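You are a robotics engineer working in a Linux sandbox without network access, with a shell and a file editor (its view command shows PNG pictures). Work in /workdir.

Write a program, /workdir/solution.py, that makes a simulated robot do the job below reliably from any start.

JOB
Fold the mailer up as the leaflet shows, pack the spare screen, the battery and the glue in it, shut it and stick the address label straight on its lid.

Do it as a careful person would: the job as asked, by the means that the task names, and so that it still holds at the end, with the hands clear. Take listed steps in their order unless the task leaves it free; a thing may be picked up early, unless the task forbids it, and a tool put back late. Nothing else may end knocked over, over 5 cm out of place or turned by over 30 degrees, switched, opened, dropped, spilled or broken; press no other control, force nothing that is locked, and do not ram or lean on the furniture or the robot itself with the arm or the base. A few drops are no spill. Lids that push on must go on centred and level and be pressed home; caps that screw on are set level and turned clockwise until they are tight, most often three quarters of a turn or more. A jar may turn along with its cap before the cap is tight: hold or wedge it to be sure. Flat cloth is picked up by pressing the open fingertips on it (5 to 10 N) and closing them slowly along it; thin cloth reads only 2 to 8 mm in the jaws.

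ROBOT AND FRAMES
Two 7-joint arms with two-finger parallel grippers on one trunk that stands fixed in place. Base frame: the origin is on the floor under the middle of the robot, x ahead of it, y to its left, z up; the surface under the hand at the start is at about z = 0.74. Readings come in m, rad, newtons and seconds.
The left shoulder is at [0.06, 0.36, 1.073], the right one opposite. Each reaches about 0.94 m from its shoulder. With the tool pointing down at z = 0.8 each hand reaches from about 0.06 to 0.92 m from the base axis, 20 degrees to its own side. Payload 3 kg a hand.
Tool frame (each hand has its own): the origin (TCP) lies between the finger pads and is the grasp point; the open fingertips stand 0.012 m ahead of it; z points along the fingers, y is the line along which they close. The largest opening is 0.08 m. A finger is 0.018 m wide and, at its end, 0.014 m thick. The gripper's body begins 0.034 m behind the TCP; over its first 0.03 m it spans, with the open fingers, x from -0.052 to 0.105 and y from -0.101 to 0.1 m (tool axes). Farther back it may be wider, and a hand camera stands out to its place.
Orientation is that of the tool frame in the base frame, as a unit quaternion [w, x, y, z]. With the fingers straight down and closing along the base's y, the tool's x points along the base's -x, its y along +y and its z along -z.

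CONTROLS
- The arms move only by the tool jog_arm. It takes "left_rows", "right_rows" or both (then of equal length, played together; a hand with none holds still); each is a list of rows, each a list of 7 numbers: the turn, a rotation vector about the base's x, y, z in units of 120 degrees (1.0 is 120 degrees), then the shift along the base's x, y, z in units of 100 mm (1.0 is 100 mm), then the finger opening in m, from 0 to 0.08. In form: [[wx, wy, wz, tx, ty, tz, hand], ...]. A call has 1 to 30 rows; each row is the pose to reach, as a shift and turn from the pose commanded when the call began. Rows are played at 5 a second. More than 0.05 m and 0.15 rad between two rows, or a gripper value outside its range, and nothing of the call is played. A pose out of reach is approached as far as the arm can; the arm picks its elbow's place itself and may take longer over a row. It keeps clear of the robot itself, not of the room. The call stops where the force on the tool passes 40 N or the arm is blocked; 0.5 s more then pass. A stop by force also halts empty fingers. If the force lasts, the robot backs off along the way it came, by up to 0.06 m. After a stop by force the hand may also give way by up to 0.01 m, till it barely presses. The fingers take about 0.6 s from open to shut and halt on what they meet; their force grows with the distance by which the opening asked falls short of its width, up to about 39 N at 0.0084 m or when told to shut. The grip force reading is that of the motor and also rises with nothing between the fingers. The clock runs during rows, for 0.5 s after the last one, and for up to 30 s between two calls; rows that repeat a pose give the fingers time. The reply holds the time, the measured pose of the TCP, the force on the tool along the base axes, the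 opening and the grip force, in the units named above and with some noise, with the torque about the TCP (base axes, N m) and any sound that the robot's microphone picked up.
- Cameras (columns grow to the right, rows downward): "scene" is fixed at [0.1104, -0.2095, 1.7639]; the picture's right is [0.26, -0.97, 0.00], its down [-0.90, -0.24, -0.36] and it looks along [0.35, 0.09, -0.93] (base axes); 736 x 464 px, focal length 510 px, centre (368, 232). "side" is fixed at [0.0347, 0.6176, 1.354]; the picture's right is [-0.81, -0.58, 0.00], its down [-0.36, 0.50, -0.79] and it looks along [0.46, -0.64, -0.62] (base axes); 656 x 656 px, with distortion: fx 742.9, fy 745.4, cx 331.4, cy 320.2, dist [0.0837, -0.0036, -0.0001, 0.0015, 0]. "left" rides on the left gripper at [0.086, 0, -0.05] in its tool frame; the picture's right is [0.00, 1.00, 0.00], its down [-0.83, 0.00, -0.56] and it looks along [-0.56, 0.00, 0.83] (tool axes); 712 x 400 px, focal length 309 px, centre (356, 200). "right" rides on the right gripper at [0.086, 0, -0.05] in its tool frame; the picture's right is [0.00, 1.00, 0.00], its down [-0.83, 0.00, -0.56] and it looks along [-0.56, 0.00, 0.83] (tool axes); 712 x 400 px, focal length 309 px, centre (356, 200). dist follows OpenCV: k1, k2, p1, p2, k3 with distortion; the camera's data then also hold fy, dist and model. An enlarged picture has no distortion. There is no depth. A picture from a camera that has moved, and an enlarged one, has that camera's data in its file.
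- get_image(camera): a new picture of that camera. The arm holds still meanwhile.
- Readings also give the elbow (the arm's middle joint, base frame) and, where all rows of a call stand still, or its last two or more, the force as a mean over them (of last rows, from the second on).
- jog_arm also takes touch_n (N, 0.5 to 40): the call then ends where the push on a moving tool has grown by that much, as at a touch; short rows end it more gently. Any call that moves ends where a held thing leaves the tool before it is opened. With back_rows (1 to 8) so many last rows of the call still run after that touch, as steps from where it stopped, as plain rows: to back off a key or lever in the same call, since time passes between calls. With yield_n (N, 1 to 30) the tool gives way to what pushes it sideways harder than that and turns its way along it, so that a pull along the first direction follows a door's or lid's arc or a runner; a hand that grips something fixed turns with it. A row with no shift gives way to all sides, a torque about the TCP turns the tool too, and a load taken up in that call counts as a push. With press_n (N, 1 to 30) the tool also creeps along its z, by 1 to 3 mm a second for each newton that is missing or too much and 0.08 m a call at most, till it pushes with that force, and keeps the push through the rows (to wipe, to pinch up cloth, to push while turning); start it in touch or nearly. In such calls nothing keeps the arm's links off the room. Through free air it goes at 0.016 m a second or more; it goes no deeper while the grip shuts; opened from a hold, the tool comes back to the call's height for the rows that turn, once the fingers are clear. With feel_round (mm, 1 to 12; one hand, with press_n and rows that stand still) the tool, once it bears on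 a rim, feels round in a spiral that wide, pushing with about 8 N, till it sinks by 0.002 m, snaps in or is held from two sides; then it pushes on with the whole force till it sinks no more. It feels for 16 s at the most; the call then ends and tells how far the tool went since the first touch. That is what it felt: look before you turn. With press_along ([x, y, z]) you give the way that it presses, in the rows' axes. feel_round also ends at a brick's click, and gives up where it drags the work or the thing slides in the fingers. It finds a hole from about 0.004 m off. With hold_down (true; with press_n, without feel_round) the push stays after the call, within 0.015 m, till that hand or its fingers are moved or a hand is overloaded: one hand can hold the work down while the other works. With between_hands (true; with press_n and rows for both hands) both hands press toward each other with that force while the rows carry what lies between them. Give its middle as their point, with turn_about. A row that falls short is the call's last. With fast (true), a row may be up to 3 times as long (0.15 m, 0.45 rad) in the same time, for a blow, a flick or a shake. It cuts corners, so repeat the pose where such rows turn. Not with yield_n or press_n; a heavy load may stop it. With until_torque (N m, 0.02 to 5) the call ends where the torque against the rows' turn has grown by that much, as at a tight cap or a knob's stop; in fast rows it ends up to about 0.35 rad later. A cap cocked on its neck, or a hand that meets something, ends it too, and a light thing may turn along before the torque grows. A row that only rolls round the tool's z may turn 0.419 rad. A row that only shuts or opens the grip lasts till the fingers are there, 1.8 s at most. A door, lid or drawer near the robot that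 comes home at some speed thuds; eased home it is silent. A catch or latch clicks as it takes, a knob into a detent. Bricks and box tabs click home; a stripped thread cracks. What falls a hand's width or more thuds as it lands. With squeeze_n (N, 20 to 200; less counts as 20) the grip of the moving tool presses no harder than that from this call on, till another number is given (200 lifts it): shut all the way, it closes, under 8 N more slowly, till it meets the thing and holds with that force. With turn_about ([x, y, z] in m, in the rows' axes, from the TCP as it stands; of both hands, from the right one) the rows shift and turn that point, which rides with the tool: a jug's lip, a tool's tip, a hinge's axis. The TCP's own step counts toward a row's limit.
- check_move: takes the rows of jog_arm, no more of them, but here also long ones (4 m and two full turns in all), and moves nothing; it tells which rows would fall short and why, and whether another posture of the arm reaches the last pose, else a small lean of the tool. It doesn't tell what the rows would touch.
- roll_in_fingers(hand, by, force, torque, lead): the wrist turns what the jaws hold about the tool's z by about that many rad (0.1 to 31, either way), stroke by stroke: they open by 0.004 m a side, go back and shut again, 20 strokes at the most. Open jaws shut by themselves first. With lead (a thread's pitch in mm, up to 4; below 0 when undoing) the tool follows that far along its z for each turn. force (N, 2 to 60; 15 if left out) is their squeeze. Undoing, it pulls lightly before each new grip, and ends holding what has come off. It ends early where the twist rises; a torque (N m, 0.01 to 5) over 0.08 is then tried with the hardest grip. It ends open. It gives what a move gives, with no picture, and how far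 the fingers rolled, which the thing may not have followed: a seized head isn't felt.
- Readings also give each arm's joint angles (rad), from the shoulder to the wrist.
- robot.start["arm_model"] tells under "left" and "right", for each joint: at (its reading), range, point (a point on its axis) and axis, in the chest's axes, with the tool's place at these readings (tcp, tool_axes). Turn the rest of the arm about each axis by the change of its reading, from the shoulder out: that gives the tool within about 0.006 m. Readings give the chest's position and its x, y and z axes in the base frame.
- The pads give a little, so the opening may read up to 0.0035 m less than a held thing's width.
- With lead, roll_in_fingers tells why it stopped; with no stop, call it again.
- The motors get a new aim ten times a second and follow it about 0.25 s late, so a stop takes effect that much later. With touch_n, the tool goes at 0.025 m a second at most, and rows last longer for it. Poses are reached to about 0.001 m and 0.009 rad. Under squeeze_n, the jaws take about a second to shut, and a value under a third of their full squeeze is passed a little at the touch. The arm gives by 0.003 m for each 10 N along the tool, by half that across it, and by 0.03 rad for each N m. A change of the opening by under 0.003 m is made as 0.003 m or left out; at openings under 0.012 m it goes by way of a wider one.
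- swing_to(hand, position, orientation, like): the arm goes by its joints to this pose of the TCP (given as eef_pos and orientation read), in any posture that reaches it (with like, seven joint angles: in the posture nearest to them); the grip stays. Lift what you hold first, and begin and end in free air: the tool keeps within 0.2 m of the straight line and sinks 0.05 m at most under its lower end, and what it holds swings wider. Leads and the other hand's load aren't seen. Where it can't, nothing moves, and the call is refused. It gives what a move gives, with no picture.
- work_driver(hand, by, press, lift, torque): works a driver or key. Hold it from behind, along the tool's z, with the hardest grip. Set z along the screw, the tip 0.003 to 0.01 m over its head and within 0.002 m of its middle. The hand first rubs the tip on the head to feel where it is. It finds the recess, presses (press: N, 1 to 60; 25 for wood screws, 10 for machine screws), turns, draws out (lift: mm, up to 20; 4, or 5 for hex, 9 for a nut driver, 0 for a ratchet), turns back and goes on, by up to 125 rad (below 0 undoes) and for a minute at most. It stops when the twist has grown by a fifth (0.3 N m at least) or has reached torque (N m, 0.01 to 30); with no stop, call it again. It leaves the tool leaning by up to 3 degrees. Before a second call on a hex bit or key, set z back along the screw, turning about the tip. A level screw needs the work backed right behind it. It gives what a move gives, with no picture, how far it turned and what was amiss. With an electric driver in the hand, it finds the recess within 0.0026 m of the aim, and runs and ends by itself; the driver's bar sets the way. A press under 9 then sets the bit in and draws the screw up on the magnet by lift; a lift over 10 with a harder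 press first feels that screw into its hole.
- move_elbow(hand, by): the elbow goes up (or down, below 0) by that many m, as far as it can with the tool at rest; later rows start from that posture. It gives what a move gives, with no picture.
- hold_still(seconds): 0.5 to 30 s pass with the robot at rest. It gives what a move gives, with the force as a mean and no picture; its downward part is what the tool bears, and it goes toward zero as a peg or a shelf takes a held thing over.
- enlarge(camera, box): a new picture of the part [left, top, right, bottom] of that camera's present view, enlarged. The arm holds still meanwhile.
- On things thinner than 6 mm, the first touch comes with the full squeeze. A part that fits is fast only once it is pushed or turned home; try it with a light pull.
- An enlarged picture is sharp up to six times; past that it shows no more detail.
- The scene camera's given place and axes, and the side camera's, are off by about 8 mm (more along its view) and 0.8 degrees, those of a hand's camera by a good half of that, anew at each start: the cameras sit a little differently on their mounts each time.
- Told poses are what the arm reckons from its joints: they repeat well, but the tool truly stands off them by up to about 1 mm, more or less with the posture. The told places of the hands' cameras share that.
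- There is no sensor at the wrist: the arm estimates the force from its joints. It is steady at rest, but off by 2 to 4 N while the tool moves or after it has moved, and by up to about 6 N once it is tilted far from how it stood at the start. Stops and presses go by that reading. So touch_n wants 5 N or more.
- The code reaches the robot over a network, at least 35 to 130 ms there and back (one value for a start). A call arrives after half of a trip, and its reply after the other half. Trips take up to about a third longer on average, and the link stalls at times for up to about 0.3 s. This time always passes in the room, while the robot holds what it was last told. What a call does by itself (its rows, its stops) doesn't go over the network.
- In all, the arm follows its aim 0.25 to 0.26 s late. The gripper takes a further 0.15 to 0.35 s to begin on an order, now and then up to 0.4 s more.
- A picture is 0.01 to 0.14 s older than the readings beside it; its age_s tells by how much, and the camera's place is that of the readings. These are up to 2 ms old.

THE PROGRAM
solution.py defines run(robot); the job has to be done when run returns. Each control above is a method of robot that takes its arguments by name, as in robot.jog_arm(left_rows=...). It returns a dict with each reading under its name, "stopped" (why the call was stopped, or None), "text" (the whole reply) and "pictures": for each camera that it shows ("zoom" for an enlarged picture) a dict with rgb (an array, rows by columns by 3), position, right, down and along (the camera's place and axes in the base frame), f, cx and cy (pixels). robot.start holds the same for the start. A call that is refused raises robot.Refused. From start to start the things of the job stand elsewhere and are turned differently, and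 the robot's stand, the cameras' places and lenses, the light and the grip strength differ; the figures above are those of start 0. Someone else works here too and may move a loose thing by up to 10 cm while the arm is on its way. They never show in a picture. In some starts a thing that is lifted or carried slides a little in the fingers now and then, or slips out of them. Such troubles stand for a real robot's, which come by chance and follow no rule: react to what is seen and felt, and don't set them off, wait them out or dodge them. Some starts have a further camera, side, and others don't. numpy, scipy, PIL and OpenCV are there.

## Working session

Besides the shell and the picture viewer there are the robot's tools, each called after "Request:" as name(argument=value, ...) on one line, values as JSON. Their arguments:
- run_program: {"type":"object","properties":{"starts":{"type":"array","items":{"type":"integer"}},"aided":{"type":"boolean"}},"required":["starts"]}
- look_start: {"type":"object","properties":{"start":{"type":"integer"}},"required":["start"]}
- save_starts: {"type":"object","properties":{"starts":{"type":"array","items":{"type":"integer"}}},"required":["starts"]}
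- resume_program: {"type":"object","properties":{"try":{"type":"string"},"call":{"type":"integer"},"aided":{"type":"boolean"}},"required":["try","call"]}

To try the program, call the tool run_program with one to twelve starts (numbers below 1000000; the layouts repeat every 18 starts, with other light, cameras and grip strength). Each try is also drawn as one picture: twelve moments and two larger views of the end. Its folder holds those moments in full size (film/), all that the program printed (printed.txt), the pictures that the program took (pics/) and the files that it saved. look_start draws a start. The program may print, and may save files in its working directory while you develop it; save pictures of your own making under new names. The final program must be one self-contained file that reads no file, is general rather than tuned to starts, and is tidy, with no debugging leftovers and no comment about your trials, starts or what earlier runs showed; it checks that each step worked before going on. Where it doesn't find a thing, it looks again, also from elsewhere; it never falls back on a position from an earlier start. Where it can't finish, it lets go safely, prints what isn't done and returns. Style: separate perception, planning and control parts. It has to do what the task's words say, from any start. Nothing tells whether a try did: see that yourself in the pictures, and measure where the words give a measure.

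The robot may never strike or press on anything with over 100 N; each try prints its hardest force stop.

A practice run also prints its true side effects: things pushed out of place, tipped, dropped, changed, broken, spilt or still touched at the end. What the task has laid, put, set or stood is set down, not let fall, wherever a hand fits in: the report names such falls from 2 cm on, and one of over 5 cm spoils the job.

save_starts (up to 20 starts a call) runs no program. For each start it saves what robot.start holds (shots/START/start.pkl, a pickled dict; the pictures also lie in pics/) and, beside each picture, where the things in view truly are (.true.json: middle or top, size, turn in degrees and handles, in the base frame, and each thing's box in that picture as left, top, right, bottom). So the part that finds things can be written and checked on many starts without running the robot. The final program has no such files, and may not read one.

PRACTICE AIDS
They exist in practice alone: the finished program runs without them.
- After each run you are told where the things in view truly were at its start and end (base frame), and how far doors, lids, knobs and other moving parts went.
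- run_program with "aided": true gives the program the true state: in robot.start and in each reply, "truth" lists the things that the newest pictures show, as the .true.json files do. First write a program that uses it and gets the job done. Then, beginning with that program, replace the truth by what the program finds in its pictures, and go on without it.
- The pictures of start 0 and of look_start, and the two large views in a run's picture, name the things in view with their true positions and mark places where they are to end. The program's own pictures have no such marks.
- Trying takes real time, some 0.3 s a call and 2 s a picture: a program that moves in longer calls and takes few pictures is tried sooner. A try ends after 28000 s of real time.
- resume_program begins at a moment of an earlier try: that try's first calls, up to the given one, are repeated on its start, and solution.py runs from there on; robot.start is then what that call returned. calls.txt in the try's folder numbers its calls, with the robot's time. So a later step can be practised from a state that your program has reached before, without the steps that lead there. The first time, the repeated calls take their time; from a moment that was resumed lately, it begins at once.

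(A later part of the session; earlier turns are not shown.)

```bash
cd /workdir; cat src/e_rig.py src/f_job.py exp/dbg.py
```

```text
# ======================================================================================================
# Control: the arms
# ======================================================================================================

class Rig:
    """Moves the hands through poses and takes pictures."""
    TIP_AHEAD = 12.0
    MAX_ROWS = 30

    def __init__(self, robot):
        self.robot = robot
        self.reply = robot.hold_still(seconds=0.5)
        self.aim = {hand: self.measured(hand) for hand in HANDS}

    def measured(self, hand):
        w, x, y, z = self.reply[hand + '_orientation']
        axes = Rotation.from_quat([x, y, z, w]).as_matrix()
        tcp = (np.array(self.reply[hand + '_eef_pos']) - TABLE_TOP) * 1000
        return Pose(tcp + self.TIP_AHEAD * axes[:, 2], axes, np.clip(self.reply[hand + '_opening'] * 1000, 0, 80))

    def force(self, hand):
        return np.array(self.reply[hand + '_contact_force'])

    def joints(self, hand):
        return list(self.reply[hand + '_joint angles'])

    def tcp(self, pose):
        return pose.tip - self.TIP_AHEAD * pose.axes[:, 2]

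    def rows(self, hand, path):
        start = self.aim[hand]
        return [[*map(float, turn_between(start.axes, pose.axes) / 120),
                 *map(float, (self.tcp(pose) - self.tcp(start)) / 100), float(pose.opening) / 1000] for pose in path]

    def sampled(self, hand, poses, step):
        """The way through the poses, cut into pieces that are short enough for one row each."""
        path, last = [], self.aim[hand]
        for pose in poses:
            spin = turn_between(last.axes, pose.axes)
            count = max(1, int(np.ceil(max(norm(pose.tip - last.tip) / step, norm(spin) / 7.5) - 1e-9)))
            path += [Pose(last.tip + (pose.tip - last.tip) * k / count, turn(spin, k / count) @ last.axes, pose.opening)
                     for k in range(1, count + 1)]
            last = pose
        return path

    def move(self, step=40, **named):
        """Takes a list of poses for either hand or both, and options of jog_arm. Tells whether a click was heard."""
        paths = {hand: self.sampled(hand, named.pop(hand), step) for hand in HANDS if hand in named}
        count = max(map(len, paths.values()))
        paths = {hand: path + path[-1:] * (count - len(path)) for hand, path in paths.items()}
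        clicked, interruptions = False, 0
        while any(paths.values()):
            rows = {hand + '_rows': self.rows(hand, path[:self.MAX_ROWS]) for hand, path in paths.items()}
            self.reply = self.robot.jog_arm(**rows, **named)
            clicked |= 'click' in self.reply['text']
            stopped = self.reply['stopped'] or ('out of reach' in self.reply['text'] and 'out of reach')
            if stopped:
                paths = self.after_stop(paths, stopped)
                interruptions += 1
                if 'touch_n' in named:
                    break
                if 'left the tool' not in stopped or interruptions > 4:
                    raise Trouble('a move was stopped: ' + stopped)
                continue
            for hand, path in paths.items():
                self.aim[hand] = path[:self.MAX_ROWS][-1]
                paths[hand] = path[self.MAX_ROWS:]
        return clicked

    def after_stop(self, paths, stopped):
        """Takes the aims from where the hands stand and returns what is left of the paths."""
        for hand in paths:
            self.aim[hand] = self.measured(hand)
        done = min(range(min(self.MAX_ROWS, *map(len, paths.values()))),
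                   key=lambda i: sum(norm(path[i].tip - self.aim[hand].tip) for hand, path in paths.items()))
        return {hand: path[done:] for hand, path in paths.items()}

    def go(self, hand, *poses, **options):
        return self.move(**{hand: list(poses)}, **options)

    def wait(self, seconds):
        self.reply = self.robot.hold_still(seconds=seconds)

    def picture(self, camera):
        return self.robot.get_image(camera=camera)['pictures'][camera]


# ======================================================================================================
# Control: the job
# ======================================================================================================

CREASE_TIME = 15


class Job:
    def __init__(self, robot):
        self.rig = Rig(robot)
        self.cameras = {hand: Camera() for hand in HANDS}
        self.mailer = self.label = self.table = self.crosswise = self.square = None
        self.items, self.views, self.unsure = {}, [], {}

    # ---- Looking

    def view(self, hand):
        return View(self.rig.picture(hand), self.cameras[hand], self.rig.measured(hand))

    def look_from(self, poses):
        """Brings the hands straight up, then to the poses, and takes a picture with each."""
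        rig = self.rig
        rig.move(**{hand: [rig.aim[hand].moved(EZ * max(0, min(pose.tip[2], 260) - rig.aim[hand].tip[2])), pose]
                    for hand, pose in poses.items()})
        return [self.view(hand) for hand in poses]

    def look(self):
        """Finds the mailer again, with the angles of the creases that have been worked since the last look."""
        middle = self.mailer.frame.point((0, 40, 0))
        for shift in ((0, 0, 0), (-50, 0, 60), (50, 0, 60)):
            self.views = self.look_from({hand: look_pose(hand, middle).moved(vec(*shift)) for hand in HANDS})
            mailer, share = track(self.mailer, self.views, self.unsure)
            if share > 0.3:
                self.mailer, self.unsure = mailer, {}
                return
        raise Trouble('the mailer is not to be seen')

    def expect(self, name, angle, low, high):
        self.mailer, self.unsure[name] = self.mailer.but({name: angle}), (low, high)

    def survey(self):
        """Finds everything, and learns from the blank how the cameras sit on the hands."""
        views = []
        for shift in (0, 80, -60):
            views += self.look_from({hand: survey_pose(hand, shift) for hand in HANDS})
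            blank = find_blank(views)
            if blank is None:
                continue
            views += self.look_from({hand: look_pose(hand, blank.frame.point((0, 40, 0))) for hand in HANDS})
            self.mailer, share = refine(blank, views, dict(x=20, y=20, yaw=5), cameras=list(self.cameras.values()))
            self.items = {name: find_item(name, views) for name in ITEM_SIZES}
            self.label = find_label(views)
            if share > 0.6 and None not in (self.label, *self.items.values()):
                self.table = Table(views, [self.mailer, *self.items.values()], Thing(FEEDER, self.label))
                self.crosswise, self.square = work_places(self.table)
                return
        raise Trouble('not all of the things are to be seen')

    # ---- Making room

    def make_room(self):
        """Sets aside the items that lie where the blank or the hands will go."""
        busy = [self.crosswise, self.square]
        for start, place in ((self.mailer, self.crosswise), (self.mailer.but(self.crosswise), self.square)):
            shape = start if place is self.crosswise else Thing(area((-230, 230, -70, 110)), start)
            busy += [shape.but(dict(x=frame.origin[0], y=frame.origin[1], yaw=frame.yaw))
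                     for frame in plan_route(shape, place, self.table)]
        chart = self.table.distance_from(busy)
        for _ in range(8):
            in_the_way = [name for name, item in self.items.items() if self.table.read(chart, item.outline()) < 12]
            if not in_the_way:
                return
            name = max(in_the_way, key=lambda name: self.items[name]['y'])
            others = [item for other, item in self.items.items() if other != name]
            self.set_aside(name, plan_parking(self.items[name], others, busy, self.table))
        raise Trouble('the items could not be moved out of the way')

    def set_aside(self, name, place):
        rig = self.rig
        way, pitch = self.take(name, 0)
        if way is None:
            return
        ways = [(place.frame.axes[:, 0] * w) @ unit(vec(-0.3, 1, 0)) for w in (1, -1)]
        way = 1 if ways[0] > ways[1] else -1
        rig.go('left', item_grip(place, way, 0, pitch, 30, 0))
        rig.go('left', item_grip(place, way, 0, pitch, 1, 0), step=8)
        rig.go('left', item_grip(place, way, 0, pitch, 1, 80))
        rig.go('left', item_grip(place, way, 0, pitch, 150, 80))
        self.items[name] = find_item(name, [self.view('left')], place.frame.origin) or place

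    def take(self, name, offset):
        rig, item = self.rig, self.items[name]
        way = 1 if item.frame.axes[:, 0] @ unit(vec(-0.3, 1, 0)) > 0 else -1
        pitch = max((0, 15, -15, 28, -28), key=lambda p: min(10, reach_margin('left', item_grip(item, way, offset, p))))
        rig.go('left', item_grip(item, way, offset, pitch, 150))
        seen = find_item(name, [self.view('left')], item.frame.origin)
        item = self.items[name] = seen.but({'yaw': item['yaw'] + wrap(seen['yaw'] - item['yaw'], 180)})
        rig.go('left', item_grip(item, way, offset, pitch, 60), item_grip(item, way, offset, pitch))
        rig.go('left', item_grip(item, way, offset, pitch, 0, 0), squeeze_n=20)
        rig.go('left', item_grip(item, way, offset, pitch, 30, 0))
        return way, pitch

    # ---- Moving the mailer

    def bring_to(self, place, tolerance=25):
        for _ in range(7):
            if offset_from(self.mailer, place) < tolerance:
                return
            route = plan_route(self.mailer, place, self.table)
            frame = self.carry_by_wall(route) if self.mailer['front'] > 50 else self.carry_by_corners(route)
            self.mailer = self.mailer.but(dict(x=frame.origin[0], y=frame.origin[1], yaw=frame.yaw))
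            self.look()
        raise Trouble('the mailer could not be brought to its place')

    def carry_by_corners(self, route):
        grip, count = plan_corner_grip(route, self.table)

        def both(frames, *levels, step=40):
            self.rig.move(step=step, **{hand: [corner_pose(frame, *grip[hand], *level) for frame in frames for level in levels]
                                        for hand in HANDS})

        both(route[:1], (120, 8), (12, 8))
        both(route[:1], (0.8, 7), (0.8, 0), step=4)
        both(route[:count], (0.8, 0), step=16)
        both(route[count - 1:count], (1.5, 4), (20, 6), (100, 6))
        return route[count - 1]

    def carry_by_wall(self, route):
        rig, angle = self.rig, np.clip(self.mailer['front'], 70, 88)
        rig.go('right', front_grip(route[0], angle, 40, 130), front_grip(route[0], angle, 40))
        rig.go('right', front_grip(route[0], angle, 0), squeeze_n=20)
        rig.go('right', *[front_grip(frame, angle, 0) for frame in route], step=16)
        rig.go('right', front_grip(route[-1], angle, 40))
        rig.go('right', front_grip(route[-1], angle, 40, 130))
        return route[-1]

    # ---- Front and back walls

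    def crease_front(self):
        """Lifts the front wall off the table by friction, pushing on its edge against the other hand."""
        rig, plan = self.rig, EndWalls(self.mailer)
        rig.move(left=[plan.back_stop(270, 130), plan.back_stop(270, 6)],
                 right=[plan.front(-125, 130, 20), plan.front(-121, 8)])
        rig.go('left', plan.back_stop(270, -4), step=3)
        rig.go('right', plan.front(-117.5, 0.7), plan.front(-101, 0.7), step=3)
        self.expect('front', 15, 0, 60)
        rig.go('right', *[plan.front_lift(*at) for at in ((4, 12), (8, 12), (13, 12), (18, 11), (24, 10), (30, 10),
                                                          (37, 10), (44, 10), (50, 10))])
        rig.go('right', *[plan.front_lift(*at) for at in ((45, 2), (33, -3), (20, -6))], plan.front(-125, 20, 10), step=20)
        rig.move(left=[plan.back_stop(275, 40)], right=[plan.front(-128, 60, 10)])

    def crease_tuck(self):
        rig, plan = self.rig, EndWalls(self.mailer)
        rig.move(left=[plan.back(285, 130, 15), plan.back(275, 8)],
                 right=[plan.front_stop(-125, 130), plan.front_stop(-116, 6)])
        rig.go('right', plan.front_stop(-111, 4))
        rig.go('left', plan.back(270, 0.5), plan.back(264, 0), plan.back(253, -3), step=3)
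        self.expect('tuck', 15, 0, 60)
        self.expect('front', self.mailer['front'], 0, 60)
        rig.go('left', *[plan.tuck_lift(*at) for at in ((4, 14), (8, 14), (13, 14), (18, 13), (24, 12), (30, 11),
                                                        (37, 10), (44, 9))])
        rig.go('left', *[plan.tuck_lift(*at) for at in ((42, 2), (33, -3), (20, -6))], plan.back(280, 20, 10), step=20)
        rig.move(left=[plan.back(280, 60, 10)], right=[plan.front_stop(-125, 40)])

    def raise_front(self):
        """Folds the front wall far over and holds it there, so that it springs back to nearly upright."""
        rig, plan = self.rig, EndWalls(self.mailer)
        start = self.mailer['front'] - 3
        rig.move(left=[plan.back_stop(275, 130), plan.back_stop(272, 8), plan.back_stop(265, 6)],
                 right=[plan.front(-125, 130, 20), plan.front(-120, 8, 20)])
        self.expect('front', 82, 0, 110)
        rig.go('right', *map(plan.front_fold, np.linspace(start, 141, 20)), step=20)
        rig.wait(CREASE_TIME)
        rig.go('right', *map(plan.front_fold, range(132, 60, -7)))
        rig.move(left=[plan.back_stop(280, 60)], right=[rig.aim['right'].moved(60 * EZ)])

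    def raise_back(self):
        """The same for the back wall, with the lid as the lever."""
        rig, plan = self.rig, EndWalls(self.mailer)
        rig.move(left=[plan.back(280, 130, 22), plan.back(276, 7, 22)], right=[plan.hold(150), plan.hold(8)])
        rig.go('right', plan.hold(-4), step=3)
        self.expect('back', 80, 0, 110)
        self.expect('lid', 0, -10, 20)
        rig.go('left', *map(plan.back_fold, np.linspace(-2, 140, 30)))
        rig.wait(CREASE_TIME)
        rig.go('left', *map(plan.back_fold, range(132, 50, -7)))
        rig.move(left=[rig.aim['left'].moved(60 * EZ)], right=[plan.hold(60)])

    # ---- The whole

    def achieve(self, what, place, done, action, tries=3):
        """Repeats an action till a look shows that it has worked."""
        for _ in range(tries):
            if done():
                return
            self.bring_to(place)
            action()
            self.look()
        if not done():
            raise Trouble(what)

    def run(self):
        self.survey()
        self.make_room()
        self.look()
        self.bring_to(self.crosswise, 12)
        self.achieve('front', self.crosswise, lambda: self.mailer['front'] > 9, self.crease_front)
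        self.achieve('tuck', self.crosswise, lambda: self.mailer['tuck'] > 9, self.crease_tuck)
        self.achieve('front up', self.crosswise, lambda: self.mailer['front'] > 65, self.raise_front)
        self.achieve('back up', self.crosswise, lambda: self.mailer['back'] > 65, self.raise_back)
        self.bring_to(self.square, 12)


def run(robot):
    Job(robot).run()


# ---------------- development only
import builtins, pickle, time, sys
np.set_printoptions(precision=0, suppress=True, linewidth=200)
_log=open('log.txt','w',buffering=1)
def log(*a): builtins.print(*a,file=_log)
_NAMES={'front wall':'front','back wall':'back','lid':'lid','tuck flap':'tuck'}
for _s in HANDS:
    for _a,_b in (('front ear','front ear'),('back ear','back ear'),('outer wall','wall'),('wall top','rim'),('inner wall','lining'),('lid wing','wing')): _NAMES[f'{_s} {_a}']=f'{_s} {_b}'
def short(n): return {'front':'F','back':'B','lid':'LID','tuck':'T'}.get(n) or n[0].upper()+{'front ear':'fe','back ear':'be','wall':'ow','rim':'top','lining':'iw','wing':'wing'}[n.split(' ',1)[1]]
def arm_balls(model,q,side):
    R=np.eye(3); t=np.zeros(3); P=[]; Ax=[]
    for p,a,d in zip(np.array(model['point']),np.array(model['axis']),np.array(q)-model['at']):
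        P.append(R@p+t); Ax.append(R@a); Rj=turn(a,np.degrees(d)); t=t+R@(p-Rj@p); R=R@Rj
    tcp=R@np.array(model['tcp'])+t; up=unit(P[6]-tcp); w=P[5]; f=Ax[4]*np.sign(Ax[4]@(P[3]-w)); s=-Ax[5]*side
    caps={'elbow':(P[3]-Ax[3]*0.06,P[3]+Ax[3]*0.06,0.06),'fore':(w+f*0.36,w+f*0.2,0.06),'blade':(w+f*0.2+s*0.06,w+s*0.085,0.042),'l6':(w+s*0.05,w-s*0.0,0.055),'l7':(tcp+up*0.11,tcp+up*0.25,0.047)}
    out={k:(np.linspace(a,b,9),r) for k,(a,b,r) in caps.items()}
    y=R@np.array(model['tool_axes'])[1]; out['hand']=(np.linspace(tcp+up*0.07-y*0.075,tcp+up*0.07+y*0.075,9),0.03)
    return out
class Spy:
    """counts calls, keeps the newest truth, notes forces, joint limits and the gap between the arms"""
    def __init__(s,robot,n=0):
        s.robot=robot; s.start=robot.start; s.Refused=robot.Refused; s.n=n; s.T={}; s.fresh={}; s.fmax=0; s.gap=(999,''); s.lim=(9,''); s.last=robot.start
        s.arms=robot.start.get('arm_model') or pickle.load(open('/workdir/shots/0/start.pkl','rb'))['arm_model']
    def __getattr__(s,name):
        def call(**k):
            r=getattr(s.robot,name)(**k); s.n+=1
            for t in r.get('truth',[]): s.T[t['name']]=t; s.fresh[t['name']]=s.n
            if r.get('stopped'): log(f'  #{s.n} STOP',r['stopped'][:130])
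            if name!='check_move' and 'out of reach' in r['text']: log(f'  #{s.n}',[l[:200] for l in r['text'].split('\n') if 'reach' in l])
            for l in r['text'].split('\n'):
                if 'heard' in l: log(f'  #{s.n}',l[:80])
            if 'left_eef_pos' in r:
                s.last=r; s.fmax=max(s.fmax,*[norm(r[h+'_contact_force']) for h in HANDS])
                a,b=(arm_balls(s.arms[h],r[h+'_joint angles'],g) for h,g in (('left',1),('right',-1)))
                s.gap=min(s.gap,*[(round(1000*(np.linalg.norm(A[:,None]-B,axis=2).min()-ra-rb)),f'{i}/{j}#{s.n}') for i,(A,ra) in a.items() for j,(B,rb) in b.items()])
                for h in HANDS:
                    q=np.array(r[h+'_joint angles']); lo,hi=np.array(s.arms[h]['range']).T; m=np.minimum(q-lo,hi-q); s.lim=min(s.lim,(round(float(m.min()),2),f'{h[0]}q{m.argmin()+1}#{s.n}'))
            if TRACE and name in('jog_arm','hold_still'): log(f'    #{s.n}',*[f'{h[0]}F{np.array(r[h+"_contact_force"])}o{r[h+"_opening"]*1000:.0f}' for h in HANDS],s.angles(s.n))
            return r
        return call
    def true(s,since): return {_NAMES[n[7:]]:t['now'] for n,t in s.T.items() if 'now' in t and s.fresh[n]>=since}
    def angles(s,since): return ' '.join(f'{short(k)}={v:.0f}' for k,v in s.true(since).items() if abs(v)>1.5)
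TRACE=False
_look=Job.look; _track=track; _shares=[]
def track(*a,**k):
    r=_track(*a,**k); _shares.append(r[1]); return r
def look(self,*a,**k):
    unsure=dict(self.unsure); before=self.mailer; _look(self,*a,**k); spy=self.rig.robot; m=self.mailer; T=spy.true(spy.n-1); t=spy.T.get('mailer')
    s=f"#{spy.n} look {m['x']:.0f},{m['y']:.0f},{wrap(m['yaw']):.0f} s{_shares[-1]:.2f}"
    if t and spy.fresh['mailer']>=spy.n-1: s+=f" err {m['x']-t['centre'][0]*1000:.0f},{m['y']-t['centre'][1]*1000:.0f},{wrap(m['yaw']-t['yaw']):.0f}"+(f" tilt{t['tilt']}" if t['tilt'] else '')
    s+=' '+' '.join(f'{short(k)}={m[k]:.0f}'+(f'({T[k]:.0f})' if k in T else '') for k in PANELS if k in m and (k in unsure or (k in T and abs(T[k]-m[k])>5)))
    s+=f' |F{spy.fmax:.0f}'+(f' gap{spy.gap}' if spy.gap[0]<30 else '')+(f' lim{spy.lim}' if spy.lim[0]<0.15 else ''); spy.fmax=0; spy.gap=(999,''); spy.lim=(9,'')
    log(s); self.saved[spy.n]=pickle.dumps({k:v for k,v in self.__dict__.items() if k in('mailer','label','crosswise','square','items','packed','locked','cameras','stage')})
    open(f'state{spy.n}.pkl','wb').write(self.saved[spy.n]); pickle.dump((before,unsure,T,t),open(f'truth{spy.n}.pkl','wb'))
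Job.look=look; Job.saved={}
def _announce(name):
    f=getattr(Job,name)
    def g(self,*a,**k):
        log(f'#{self.rig.robot.n} {name}',*[x for x in a if isinstance(x,(str,int))]); return f(self,*a,**k)
    setattr(Job,name,g)
for _n in list(Job.__dict__):
    if _n.split('_')[0] in('crease','raise','carry','fold','lock','set','bend','pack','shut','stick','press','peel'): _announce(_n)
_survey=Job.survey
def survey(self):
    _survey(self); T=self.rig.robot.T
    e=lambda b,n,p: vec(b['x']-T[n]['centre'][0]*1000,b['y']-T[n]['centre'][1]*1000,wrap(b['yaw']-T[n]['yaw'],p)) if n in T else ''
    log('survey',e(self.mailer,'mailer',360),*[e(i,n,180) for n,i in self.items.items()],e(self.label,'address label',360),'places',*[(p['x'],p['y'],round(self.table.room(p.outline()))) for p in (self.crosswise,self.square)])
    t=self.table; np.savez_compressed('table.npz',free=t.free.astype('f2'),inward=t.inward.astype('f2'))
Job.survey=survey
import types
_m=sys.modules.setdefault('jobmod',types.ModuleType('jobmod'))
for _c in (Thing,Part,Camera): _c.__module__='jobmod'; setattr(_m,_c.__name__,_c)
_run=run
def run(robot): _run(Spy(robot))
```

```bash
cd /workdir; cat dev/lib0.py dev/model.py
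```

```text
import numpy as np, time, pickle, os
from scipy.spatial.transform import Rotation as Rot
from PIL import Image
np.set_printoptions(precision=4, suppress=True, linewidth=200)
HANDS=('left','right')
_log=open('log.txt','w',buffering=1)
import builtins
def print(*a,**k): builtins.print(*a,**k,file=_log)
SHORT={'front wall':'F','back wall':'B','lid':'LID','tuck flap':'T'}
for _s in ('left','right'):
    for _n,_k in (('front ear','fe'),('back ear','be'),('outer wall','ow'),('wall top','top'),('inner wall','iw'),('lid wing','wing')): SHORT[_s+' '+_n]=_s[0].upper()+_k
def unit(v):
    v=np.asarray(v,float); return v/np.linalg.norm(v)
def rotv(v): return Rot.from_rotvec(v).as_matrix()
def rz(a): return rotv([0,0,a])
def frame(z,y=None,x=None):
    z=unit(z)
    if y is not None:
        y=np.asarray(y,float); y=unit(y-z*(y@z)); x=np.cross(y,z)
    else:
        x=np.asarray(x,float); x=unit(x-z*(x@z)); y=np.cross(z,x)
    return np.c_[x,y,z]
def qmat(q): return Rot.from_quat([q[1],q[2],q[3],q[0]]).as_matrix()
class Rig:
    def __init__(s,robot):
        s.robot=robot; s.last=robot.start; s.n=0; s.cmd={}
        s.note(robot.hold_still(seconds=0.7))
        for h in HANDS: s.sync(h); s.cmd[h][2]=min(0.08,max(0,s.last[h+'_opening']))
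    def note(s,r):
        s.n+=1
        if 'left_eef_pos' in r: s.last=r
        s.reply=r
        return r
    def pose(s,h): return np.array(s.last[h+'_eef_pos']),qmat(s.last[h+'_orientation'])
    def force(s,h): return np.array(s.last[h+'_contact_force'])
    def sync(s,h):
        p,R=s.pose(h); s.cmd[h]=[p,R,s.cmd[h][2] if h in s.cmd else 0.08]
    def rows(s,h,path):
        p0,R0,_=s.cmd[h]
        return [[*map(float,Rot.from_matrix(R@R0.T).as_rotvec()/np.radians(120)),*map(float,(p-p0)/0.1),float(g)] for p,R,g in path]
    def play(s,paths,**kw):
        n=max(len(p) for p in paths.values())
        paths={h:list(p)+[p[-1]]*(n-len(p)) for h,p in paths.items()}
        for i in range(0,n,30):
            r=s.note(s.robot.jog_arm(**{h+'_rows':s.rows(h,p[i:i+30]) for h,p in paths.items()},**kw))
            for h,p in paths.items(): s.cmd[h]=list(p[i:i+30][-1])
            if r['stopped']:
                print('STOP',s.n,r['stopped'])
                for h in paths: s.sync(h)
                return r
        return r
    def line(s,h,*wps,step=0.04,turn=0.13):
        out=[];cur=s.cmd[h]
        for w in wps:
            p=cur[0] if w[0] is None else np.asarray(w[0],float); R=cur[1] if len(w)<2 or w[1] is None else w[1]; g=cur[2] if len(w)<3 or w[2] is None else w[2]
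            st=w[3] if len(w)>3 else step
            rv=Rot.from_matrix(R@cur[1].T).as_rotvec()
            n=max(1,int(np.ceil(max(np.linalg.norm(p-cur[0])/st,np.linalg.norm(rv)/turn)-1e-9)))
            out+=[(cur[0]+(p-cur[0])*k/n,rotv(rv*k/n)@cur[1],g) for k in range(1,n+1)]
            cur=[p,R,g]
        return out
    def go(s,h,*wps,step=0.04,**kw): return s.play({h:s.line(h,*wps,step=step)},**kw)
    def free(s,h):
        want=list(s.cmd[h]); p,R=s.pose(h)
        if np.linalg.norm(p-want[0])>0.0015 or np.linalg.norm(Rot.from_matrix(R@want[1].T).as_rotvec())>0.012:
            s.sync(h); s.go(h,want)
    def show(s,tag=''):
        t=f'#{s.n} t={s.last["time_s"]} {tag}'
        for h in HANDS:
            p,R=s.pose(h)
            t+=f' | {h[0]} e{np.linalg.norm(p-s.cmd[h][0])*1000:.1f}/{np.degrees(np.linalg.norm(Rot.from_matrix(R@s.cmd[h][1].T).as_rotvec())):.1f} F'+','.join(f'{f:.0f}' for f in s.force(h))
        print(t,'|',angles(s.last))
        base=('time_s','left_','right_','chest','left joints allow','right joints allow')
        for l in s.last['text'].split('\n'):
            if not l.startswith(base+('stops so far',)): print('     >',l[:150])
    def pic(s,cam): return s.note(s.robot.get_image(camera=cam))['pictures'][cam]
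    def zoom(s,cam,P,size):
        c=s.cams[cam]
        d=np.asarray(P)-c['position']; z=d@c['along']
        u=c['cx']+c['f']*(d@c['right'])/z; v=c['cy']+c['f']*(d@c['down'])/z
        H,W=c['rgb'].shape[:2]; hh=c['f']*size/z/2; hw=hh*W/H
        u=np.clip(u,hw,W-hw); v=np.clip(v,hh,H-hh)
        return s.note(s.robot.enlarge(camera=cam,box=[int(u-hw),int(v-hh),int(u+hw),int(v+hh)]))['pictures']['zoom']
def truth(r): return {t['name']:t for t in r.get('truth',[])}
def angles(r):
    T=truth(r)
    m=T.get('mailer')
    return (f"box {m['centre']} {m['yaw']} tilt {m['tilt']} " if m else '')+' '.join(f"{SHORT[n[7:]]}={t['now']:.0f}" for n,t in sorted(T.items()) if 'now' in t and abs(t['now'])>0.5)
class Abort(Exception): pass
class Work:
    """mm frame on the table, optionally mirrored in x"""
    def __init__(s,c,yaw,mx=1):
        s.c=np.array([c[0],c[1],0.74]); s.yaw=yaw; s.M=rz(yaw)@np.diag([mx,1,1.])
    def side(s,mx): return Work(s.c,s.yaw,mx)
    def pt(s,*v): return s.c+s.M@np.array(v,float)/1000
    def dir(s,*v): return s.M@np.array(v,float)
    def local(s,p): return s.M.T@(np.asarray(p)-s.c)*1000
    def pose(s,tip,up,cam,op,off=(0,0,0)):
        """tip: fingertip-plane centre (mm), up: from tips to wrist, cam: camera side; op in mm"""
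        R=frame(-s.dir(*up),x=s.dir(*cam))
        return (s.pt(*(np.asarray(tip,float)+off))-0.012*R[:,2],R,op/1000)
sin=lambda a: np.sin(np.radians(a)); cos=lambda a: np.cos(np.radians(a))
def V(*v): return np.array(v,float)
EX,EY,EZ=np.eye(3)
def lean(d,a): return EZ*cos(a)+unit(d)*sin(a)
class X(Rig):
    def __init__(s,robot,start):
        super().__init__(robot); s0=pickle.load(open(f'/workdir/shots/{start}/start.pkl','rb')); s.cams=s0['pictures']; s.arms=s0['arm_model']; s.A={}; s.m={'centre':[0.446,0.078,0.741],'yaw':-84,'tilt':0}; s.seen(s.last); s.locate()
    def seen(s,r):
        for n,t in truth(r).items():
            if 'now' in t: s.A[SHORT[n[7:]]]=t['now']
            if n=='mailer': s.m=t
        T={SHORT[n[7:]]:t for n,t in truth(r).items() if 'now' in t}
        for par,kids in (('F',('Lfe','Rfe')),('B',('Lbe','Rbe','LID','Lwing','Rwing','T'))):
            kids=[k for k in kids if k in T]
            if par not in T and kids and hasattr(s,'m') and s.m['tilt']<2:
                Wm=Work(s.m['centre'],np.radians(s.m['yaw'])); best=[]
                for a in np.arange(-5,145,1.0):
                    Fm=frames({**s.A,par:a}); e=0
                    for k in kids:
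                        P=np.array(PANELS[k][3]); c=V(*(P.min(0)+P.max(0))/2,1.5); e+=np.sum((Fm[k][0]@c+Fm[k][1]-Wm.local(T[k]['centre']))**2)
                    best.append((e,a))
                s.A[par]=min(best)[1]
    def note(s,r):
        super().note(r)
        if hasattr(s,'A'): s.seen(r)
        for l in r['text'].split('\n'):
            if not l.startswith(('time_s','left_','right_','chest','left joints allow','right joints allow','stops so far','stopped in')) and l.strip() and not r.get('pictures'): print('     >',l[:170])
        return r
    def locate(s):
        s.W=Work(s.m['centre'],np.radians(s.m['yaw'])); return s.W
    def mv(s,left=None,right=None,step=0.04,soft=False,**kw):
        P={h:s.line(h,*w,step=step) for h,w in (('left',left),('right',right)) if w}
        r=s.play(P,**kw)
        for _ in range(4):
            if not (r['stopped'] and 'left the tool' in r['stopped']): break
            r=s.play({h:s.line(h,p[-1],step=step) for h,p in P.items()},**kw)
        if 'out of reach' in r['text'] or (r['stopped'] and not soft and 'touch_n' not in kw):
            s.tell('ABORT'); s.view(); raise Abort()
        for h in P:
            if np.linalg.norm(s.force(h))<4.5 and np.linalg.norm(s.pose(h)[0]-s.cmd[h][0])>0.0035: print('resync',h); s.sync(h)
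        return r
    def up(s,h,dz): return (s.cmd[h][0]+[0,0,dz/1000],)
    def wait(s,t): s.note(s.robot.hold_still(seconds=t))
    def tell(s,tag=''):
        t=f'#{s.n} {tag}'
        for h in HANDS:
            p,R=s.pose(h); e=s.W.M.T@(p-s.cmd[h][0])*1000
            if np.linalg.norm(e)>1.5 or np.linalg.norm(s.force(h))>4: t+=f' |{h[0]} e'+','.join(f'{f:.0f}' for f in e)+' F'+','.join(f'{f:.0f}' for f in s.W.M.T@s.force(h))
        d=s.W.local(s.m['centre'])
        print(t,f"|box {d[0]:.0f},{d[1]:.0f},{d[2]:.0f} y{s.m['yaw']:.0f} t{s.m['tilt']}",' '.join(f'{k}={v:.0f}' for k,v in s.changed().items()),s.touching())
    def changed(s):
        if not hasattr(s,'told'): s.told={}
        c={k:v for k,v in s.A.items() if abs(v-s.told.get(k,0))>1.5}; s.told.update(c); return c
    def need(s,**k):
        if any(s.A.get(n,0)<v for n,v in k.items()): print('FAILED',k); s.view(); raise Abort()
    def touching(s):
        Wm=Work(s.m['centre'],np.radians(s.m['yaw'])); P={h:(*s.pose(h),s.last[h+'_opening']) for h in HANDS}
        t=[(h[0],near(clearance(Wm,P[h],s.A),2)) for h in HANDS]+[('hands',near(hand_gap(Wm,P['left'],P['right']),8)),('arms',near(arm_gap(s.arms,s.last),45).split(' ')[0])]
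        return ' '.join(f'[{a} {b}]' for a,b in t if b).replace('finger/','')
    def view(s,P=(0,30,60),size=0.45,cam='side'): s.zoom(cam,s.W.pt(*P),size)
def run(robot):
    try: main(robot)
    except Abort: pass
def jaw(S,x,y,z,a,op,finger='outer',edge='pad',out=EX,cam=-EY):
    """closing along `out`, leaning outward by a; (x,y,z) is the lower edge of one finger"""
    up=lean(out,a); u=unit(out)*cos(a)-EZ*sin(a)
    d=(op/2+(13.3 if edge=='back' else 0))*(1 if finger=='outer' else -1)
    return S.pose(V(x,y,z)-u*d,up,cam,op)
def nose(S,x,y,z,a,op=0,out=EX,camera=1):
    """fingers side by side, leaning outward by a; (x,y,z) is the tips' inward edge; camera outward (1) or inward (-1)"""
    u=unit(out)*cos(a)-EZ*sin(a)
    return S.pose(V(x,y,z)+u*8.5,lean(out,a),u*camera,op)
# ---- blank and hand model (mm, mailer frame)
def _rect(x0,x1,y0,y1): return [(x0,y0),(x1,y0),(x1,y1),(x0,y1)]
PANELS={'base':(None,None,None,_rect(-88,88,-49,49)),
 'F':('base',(0,-49),(-1,0),_rect(-86.5,86.5,-113,-49)),
 'B':('base',(0,49),(1,0),_rect(-86.5,86.5,49,114)),
 'LID':('B',(0,114),(1,0),_rect(-78.5,78.5,114,208.5)),
 'T':('LID',(0,208.5),(1,0),[(-73,208.5),(73,208.5),(73,248),(67,261),(52,267.5),(-52,267.5),(-67,261),(-73,248)])}
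_EAR=[(85,52.6),(126,52.6),(130,57),(130,97),(106,112),(85,113)]
for _k,_s in (('L',-1),('R',1)):
    _m=lambda P,sy=1:[(x*_s,y*sy) for x,y in P]
    PANELS[_k+'ow']=('base',(88.4*_s,0),(0,-_s),_m(_rect(88.4,153.1,-50.5,50.5)))
    PANELS[_k+'top']=(_k+'ow',(153.1*_s,0),(0,-_s),_m(_rect(153.1,160.1,-47.5,47.5)))
    PANELS[_k+'iw']=(_k+'top',(160.1*_s,0),(0,-_s),_m([(160.1,-47),(222.5,-43),(222.5,-9.5),(225.5,-9.5),(225.5,9.5),(222.5,9.5),(222.5,43),(160.1,47)]))
    PANELS[_k+'fe']=('F',(85*_s,0),(0,-_s),_m(_EAR,-1))
    PANELS[_k+'be']=('B',(85*_s,0),(0,-_s),_m(_EAR))
    PANELS[_k+'wing']=('LID',(77*_s,0),(0,-_s),_m([(77,118),(90,120),(105,129),(120,142),(134,158),(134,184),(77,204)]))
def _cloud(P,d=4.0):
    import cv2
    P=np.array(P,float); out=[]
    for a,b in zip(P,np.roll(P,-1,0)):
        n=int(np.linalg.norm(b-a)/2)+1; out+=[a+(b-a)*k/n for k in range(n)]
    C=P.astype('f4').reshape(-1,1,2)
    out+=[(x,y) for x in np.arange(P[:,0].min(),P[:,0].max(),d) for y in np.arange(P[:,1].min(),P[:,1].max(),d) if cv2.pointPolygonTest(C,(float(x),float(y)),False)>0]
    out=np.array(out); return np.c_[out,np.full(len(out),1.5)]
CLOUD={k:_cloud(v[3]) for k,v in PANELS.items()}
def frames(A):
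    T={'base':(np.eye(3),np.zeros(3))}
    for k,(par,p,ax,_) in PANELS.items():
        if par:
            R=rotv(np.radians(A.get(k,0))*V(*ax,0)); p=V(*p,1.5); Rp,tp=T[par]
            T[k]=(Rp@R,Rp@(p-R@p)+tp)
    return T
def spot(A,k,x,y,z=1.5):
    R,t=frames(A)[k]; return R@V(x,y,z)+t
def _box(q,lo,hi):
    d=np.maximum(lo-q,q-hi); return np.linalg.norm(np.maximum(d,0),axis=1)+np.minimum(d.max(1),0)
def hand_sdf(q,op):
    """q: (x, y, height above the tips) in tool axes"""
    x,y,h=q.T; o=np.ones(len(q)); ay=np.abs(y); S=np.c_[x,ay,h]
    w=15+9*np.clip((h-46)/70,0,1)
    return {'finger':_box(S,np.c_[-9*o,op/2*o,0*o],np.c_[9*o,op/2+np.clip(13.3+0.334*h,13.3,26),48*o]),
      'slab':_box(S,np.c_[-w,-o*100,46*o],np.c_[w,100*o,116*o]),
      'box':_box(S,V(-52,-25,52),V(-20,25,92)),
      'cam':np.minimum(_box(S,V(73,-22,57),V(105,22,92)),_box(S,V(20,-22,78),V(90,22,100))),
      'wrist':_box(np.c_[np.hypot(x,y),h],V(-55,116),V(55,260))}
def local_pose(W,p,R):
    """tips centre (mm) and tool axes in the work frame"""
    return W.local(p+0.012*R[:,2]),W.M.T@R
def clearance(W,pose,A):
    tip,R=local_pose(W,pose[0],pose[1]); out={}
    for k,(Rk,t) in frames(A).items():
        q=(CLOUD[k]@Rk.T+t-tip)@R*V(1,1,-1)
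        for part,d in hand_sdf(q,pose[2]*1000).items(): out[part,k]=d.min()-1.5
    for part,P in hand_pts(pose[2]*1000).items(): out[part,'table']=((P*V(1,1,-1))@R.T+tip)[:,2].min()
    return out
_HP={}
def hand_pts(op):
    op=round(op)
    if op not in _HP:
        def grid(lo,hi):
            G=np.stack(np.meshgrid(*[np.linspace(a,b,max(2,int((b-a)/9)+2)) for a,b in zip(lo,hi)]),-1).reshape(-1,3)
            return G[((G==lo)|(G==hi)).any(1)]
        f=grid(V(-9,0,0),V(9,13.3,46)); f[:,1]=op/2+f[:,1]/13.3*np.clip(13.3+0.334*f[:,2],13.3,26)
        s=grid(V(-15,-100,46),V(15,100,116)); s[:,0]*=1+0.6*(s[:,2]-46)/70
        _HP[op]={'finger':np.r_[f,f*V(1,-1,1)],'slab':s,'box':grid(V(-52,-25,52),V(-20,25,92)),'cam':grid(V(73,-22,57),V(105,22,92)),
          'wrist':np.array([(55*cos(a),55*sin(a),h) for a in range(0,360,15) for h in range(116,261,12)])}
    return _HP[op]
def hand_gap(W,a,b):
    ta,Ra=local_pose(W,a[0],a[1]); tb,Rb=local_pose(W,b[0],b[1]); out={}
    for part,P in hand_pts(a[2]*1000).items():
        q=((P*V(1,1,-1))@Ra.T+ta-tb)@Rb*V(1,1,-1)
        for other,d in hand_sdf(q,b[2]*1000).items(): out[part,other]=d.min()
    return out
def near(D,lim=4,fingers=True):
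    return ' '.join(f'{a}/{b}:{d:.0f}' for (a,b),d in sorted(D.items(),key=lambda t:t[1]) if d<lim and (fingers or a!='finger'))
def arm_balls(model,q,side):
    R=np.eye(3); t=np.zeros(3); P=[]; Ax=[]
    for p,a,d in zip(np.array(model['point']),np.array(model['axis']),np.array(q)-model['at']):
        P.append(R@p+t); Ax.append(R@a); Rj=rotv(a*d); t=t+R@(p-Rj@p); R=R@Rj
    tcp=R@np.array(model['tcp'])+t; up=unit(P[6]-tcp); w=P[5]; f=Ax[4]*np.sign(Ax[4]@(P[3]-w)); s=-Ax[5]*side
    caps={'elbow':(P[3]-Ax[3]*0.06,P[3]+Ax[3]*0.06,0.06),'fore':(w+f*0.36,w+f*0.2,0.06),'blade':(w+f*0.2+s*0.06,w+s*0.085,0.042),
          'l6':(w+s*0.05,w-s*0.0,0.055),'l7':(tcp+up*0.11,tcp+up*0.25,0.047)}
    out={k:(np.linspace(a,b,9),r) for k,(a,b,r) in caps.items()}
    y=R@np.array(model['tool_axes'])[1]
    out['hand']=(np.linspace(tcp+up*0.07-y*0.075,tcp+up*0.07+y*0.075,9),0.03)
    return out
def arm_gap(models,r):
    a,b=(arm_balls(models[h],r[h+'_joint angles'],s) for h,s in (('left',1),('right',-1)))
    return {(i,j):1000*(np.linalg.norm(A[:,None]-B,axis=2).min()-ra-rb) for i,(A,ra) in a.items() for j,(B,rb) in b.items() if not i==j=='hand'}
def touch_gap(W,pose,A,k):
    tip,R=local_pose(W,pose[0],pose[1]); Rk,t=frames(A)[k]
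    return hand_sdf((CLOUD[k]@Rk.T+t-tip)@R*V(1,1,-1),pose[2]*1000)['finger'].min()-1.5
def corner(S,p,up,cam,op,fy,fx):
    """the tips' point (fx toward the camera, fy along EZ x cam) at p"""
    up=unit(up); c=unit(cam-up*(up@cam)); return S.pose(V(*p)-c*fx-np.cross(up,c)*fy,up,c,op)
def az(a): return V(cos(a),sin(a),0)
def back_ear(S,A,th,r=36,back=0):
    p=spot({**A,'Rbe':th},'Rbe',85+r,49+15,-back)
    return corner(S,p,lean(EX,30),EX,80,40,-8.5)
def back_ear2(S,x,y,z): return corner(S,(x,y,z),V(0.4,-0.55,1),az(-90),0,-13.3,0)
BACK2=((140,45,30),(125,35,30),(112,26,31),(100,21,33),(86,19,35),(73,21,37),(65,25,38))
def front_ear(S,A,th,r=36,back=0):
    z=np.interp(th,(15,55,120),(19,25,33))
    p=spot({**A,'Rfe':th},'Rfe',85+r,-49-z,-back)
    return corner(S,p,V(0.4,-0.33,1),-EY,0,-13.3,np.interp(th,(80,100),(-8.5,8.5)))
def pushed(W,pose,A,k,lo=0):
    for th in range(int(lo),150,2):
        if contact(W,pose,{**A,k:th},k)[0]>=0: return th
def contact(W,pose,A,k):
    tip,R=local_pose(W,pose[0],pose[1]); Rk,t=frames(A)[k]
    d=hand_sdf((CLOUD[k]@Rk.T+t-tip)@R*V(1,1,-1),pose[2]*1000)['finger']-1.5; i=d.argmin()
    return d[i].round(),(np.abs(CLOUD[k][i,:2])-(85,49)).round()
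def claw(S,x,z,a,op,t=0,Y=-12,finger='outer',edge='pad'):
    """jaw across a side wall, leaning outward by a and toward the front by t"""
    Rx=rotv(np.radians(t)*EX); up=Rx@lean(EX,a); u=Rx@V(cos(a),0,-sin(a))
    d=(op/2+(13.3 if edge=='back' else 0))*(1 if finger=='outer' else -1)
    return S.pose(V(x,Y,z)-u*d,up,Rx@-EY,op)
TRAY=dict(F=89.5,B=89.5,T=15,Lfe=90,Rfe=90,Lbe=90,Rbe=90,Row=90,Rtop=90,Riw=90,Low=90,Ltop=90,Liw=90)
def wall_hold(S,z,op): return S.pose((85,-20,z),V(0,-0.2,1),-EY,op)
def tuck_pinch(S,lid,tuck,op,r=35,lift=0):
    A={'B':90,'LID':lid,'T':tuck}; Rk=frames(A)['T'][0]
    return S.pose(spot(A,'T',40,208.5+r+lift),Rk@(EY*cos(38)+EX*sin(38)),EX,op)
def against(S,A,key,x,y,up,cam,op=0,side=-1,back=0,fx=0,fy=0):
    """the finger brought along the panel's normal to touch it; side -1 is the outer face"""
    n=frames(A)[key][0][:,2]*side; p=spot(A,key,x,y)+n*60
    for _ in range(12):
        d=touch_gap(S,corner(S,p,up,cam,op,fy,fx),A,key); p=p-n*d
        if abs(d)<0.1: break
    return corner(S,p+n*back,up,cam,op,fy,fx)
def wing_push(S,lid,th,a=62,d=40,s=57,back=0):
    A={'B':90,'LID':lid,'Rwing':th}; Rk=frames(A)['LID'][0]
    up=Rk@lean(EX,a); cam=Rk@V(-cos(a),0,sin(a))
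    return against(S,A,'Rwing',77+d,114+s,up,cam,back=back)
def shift(S,P,*d): return (P[0]+S.dir(*d)/1000,P[1],P[2])
def place(W,size,floor,yc,r,p,off,depth,op,xc=0):
    Rm=rotv(np.radians(r)*EX)@rotv(np.radians(p)*EY); hs=np.array(size)/2
    c=V(xc,yc,floor+0.5+np.abs(Rm[2])@hs)
    return W.pose(c+Rm@V(-off,0,hs[2]-depth),Rm[:,2],-Rm[:,0],op)
def rim_hold(S,d,a=42): return S.pose(V(90,0,68)-lean(EX,a)*d,lean(EX,a),EX,60)
def shut_pose(W,lam,tau,op=50,r0=43,x=-5,back=0):
    A={'B':90,'LID':lam,'T':tau}
    if lam+tau<90: p=spot(A,'T',x,208.5+r0,-back)+V(0,13.3,0)
    else: p=spot(A,'T',x,208.5+r0-13.3,-back)
    return W.pose(p+V(0,op/2,0),EZ,-EX,op)
```

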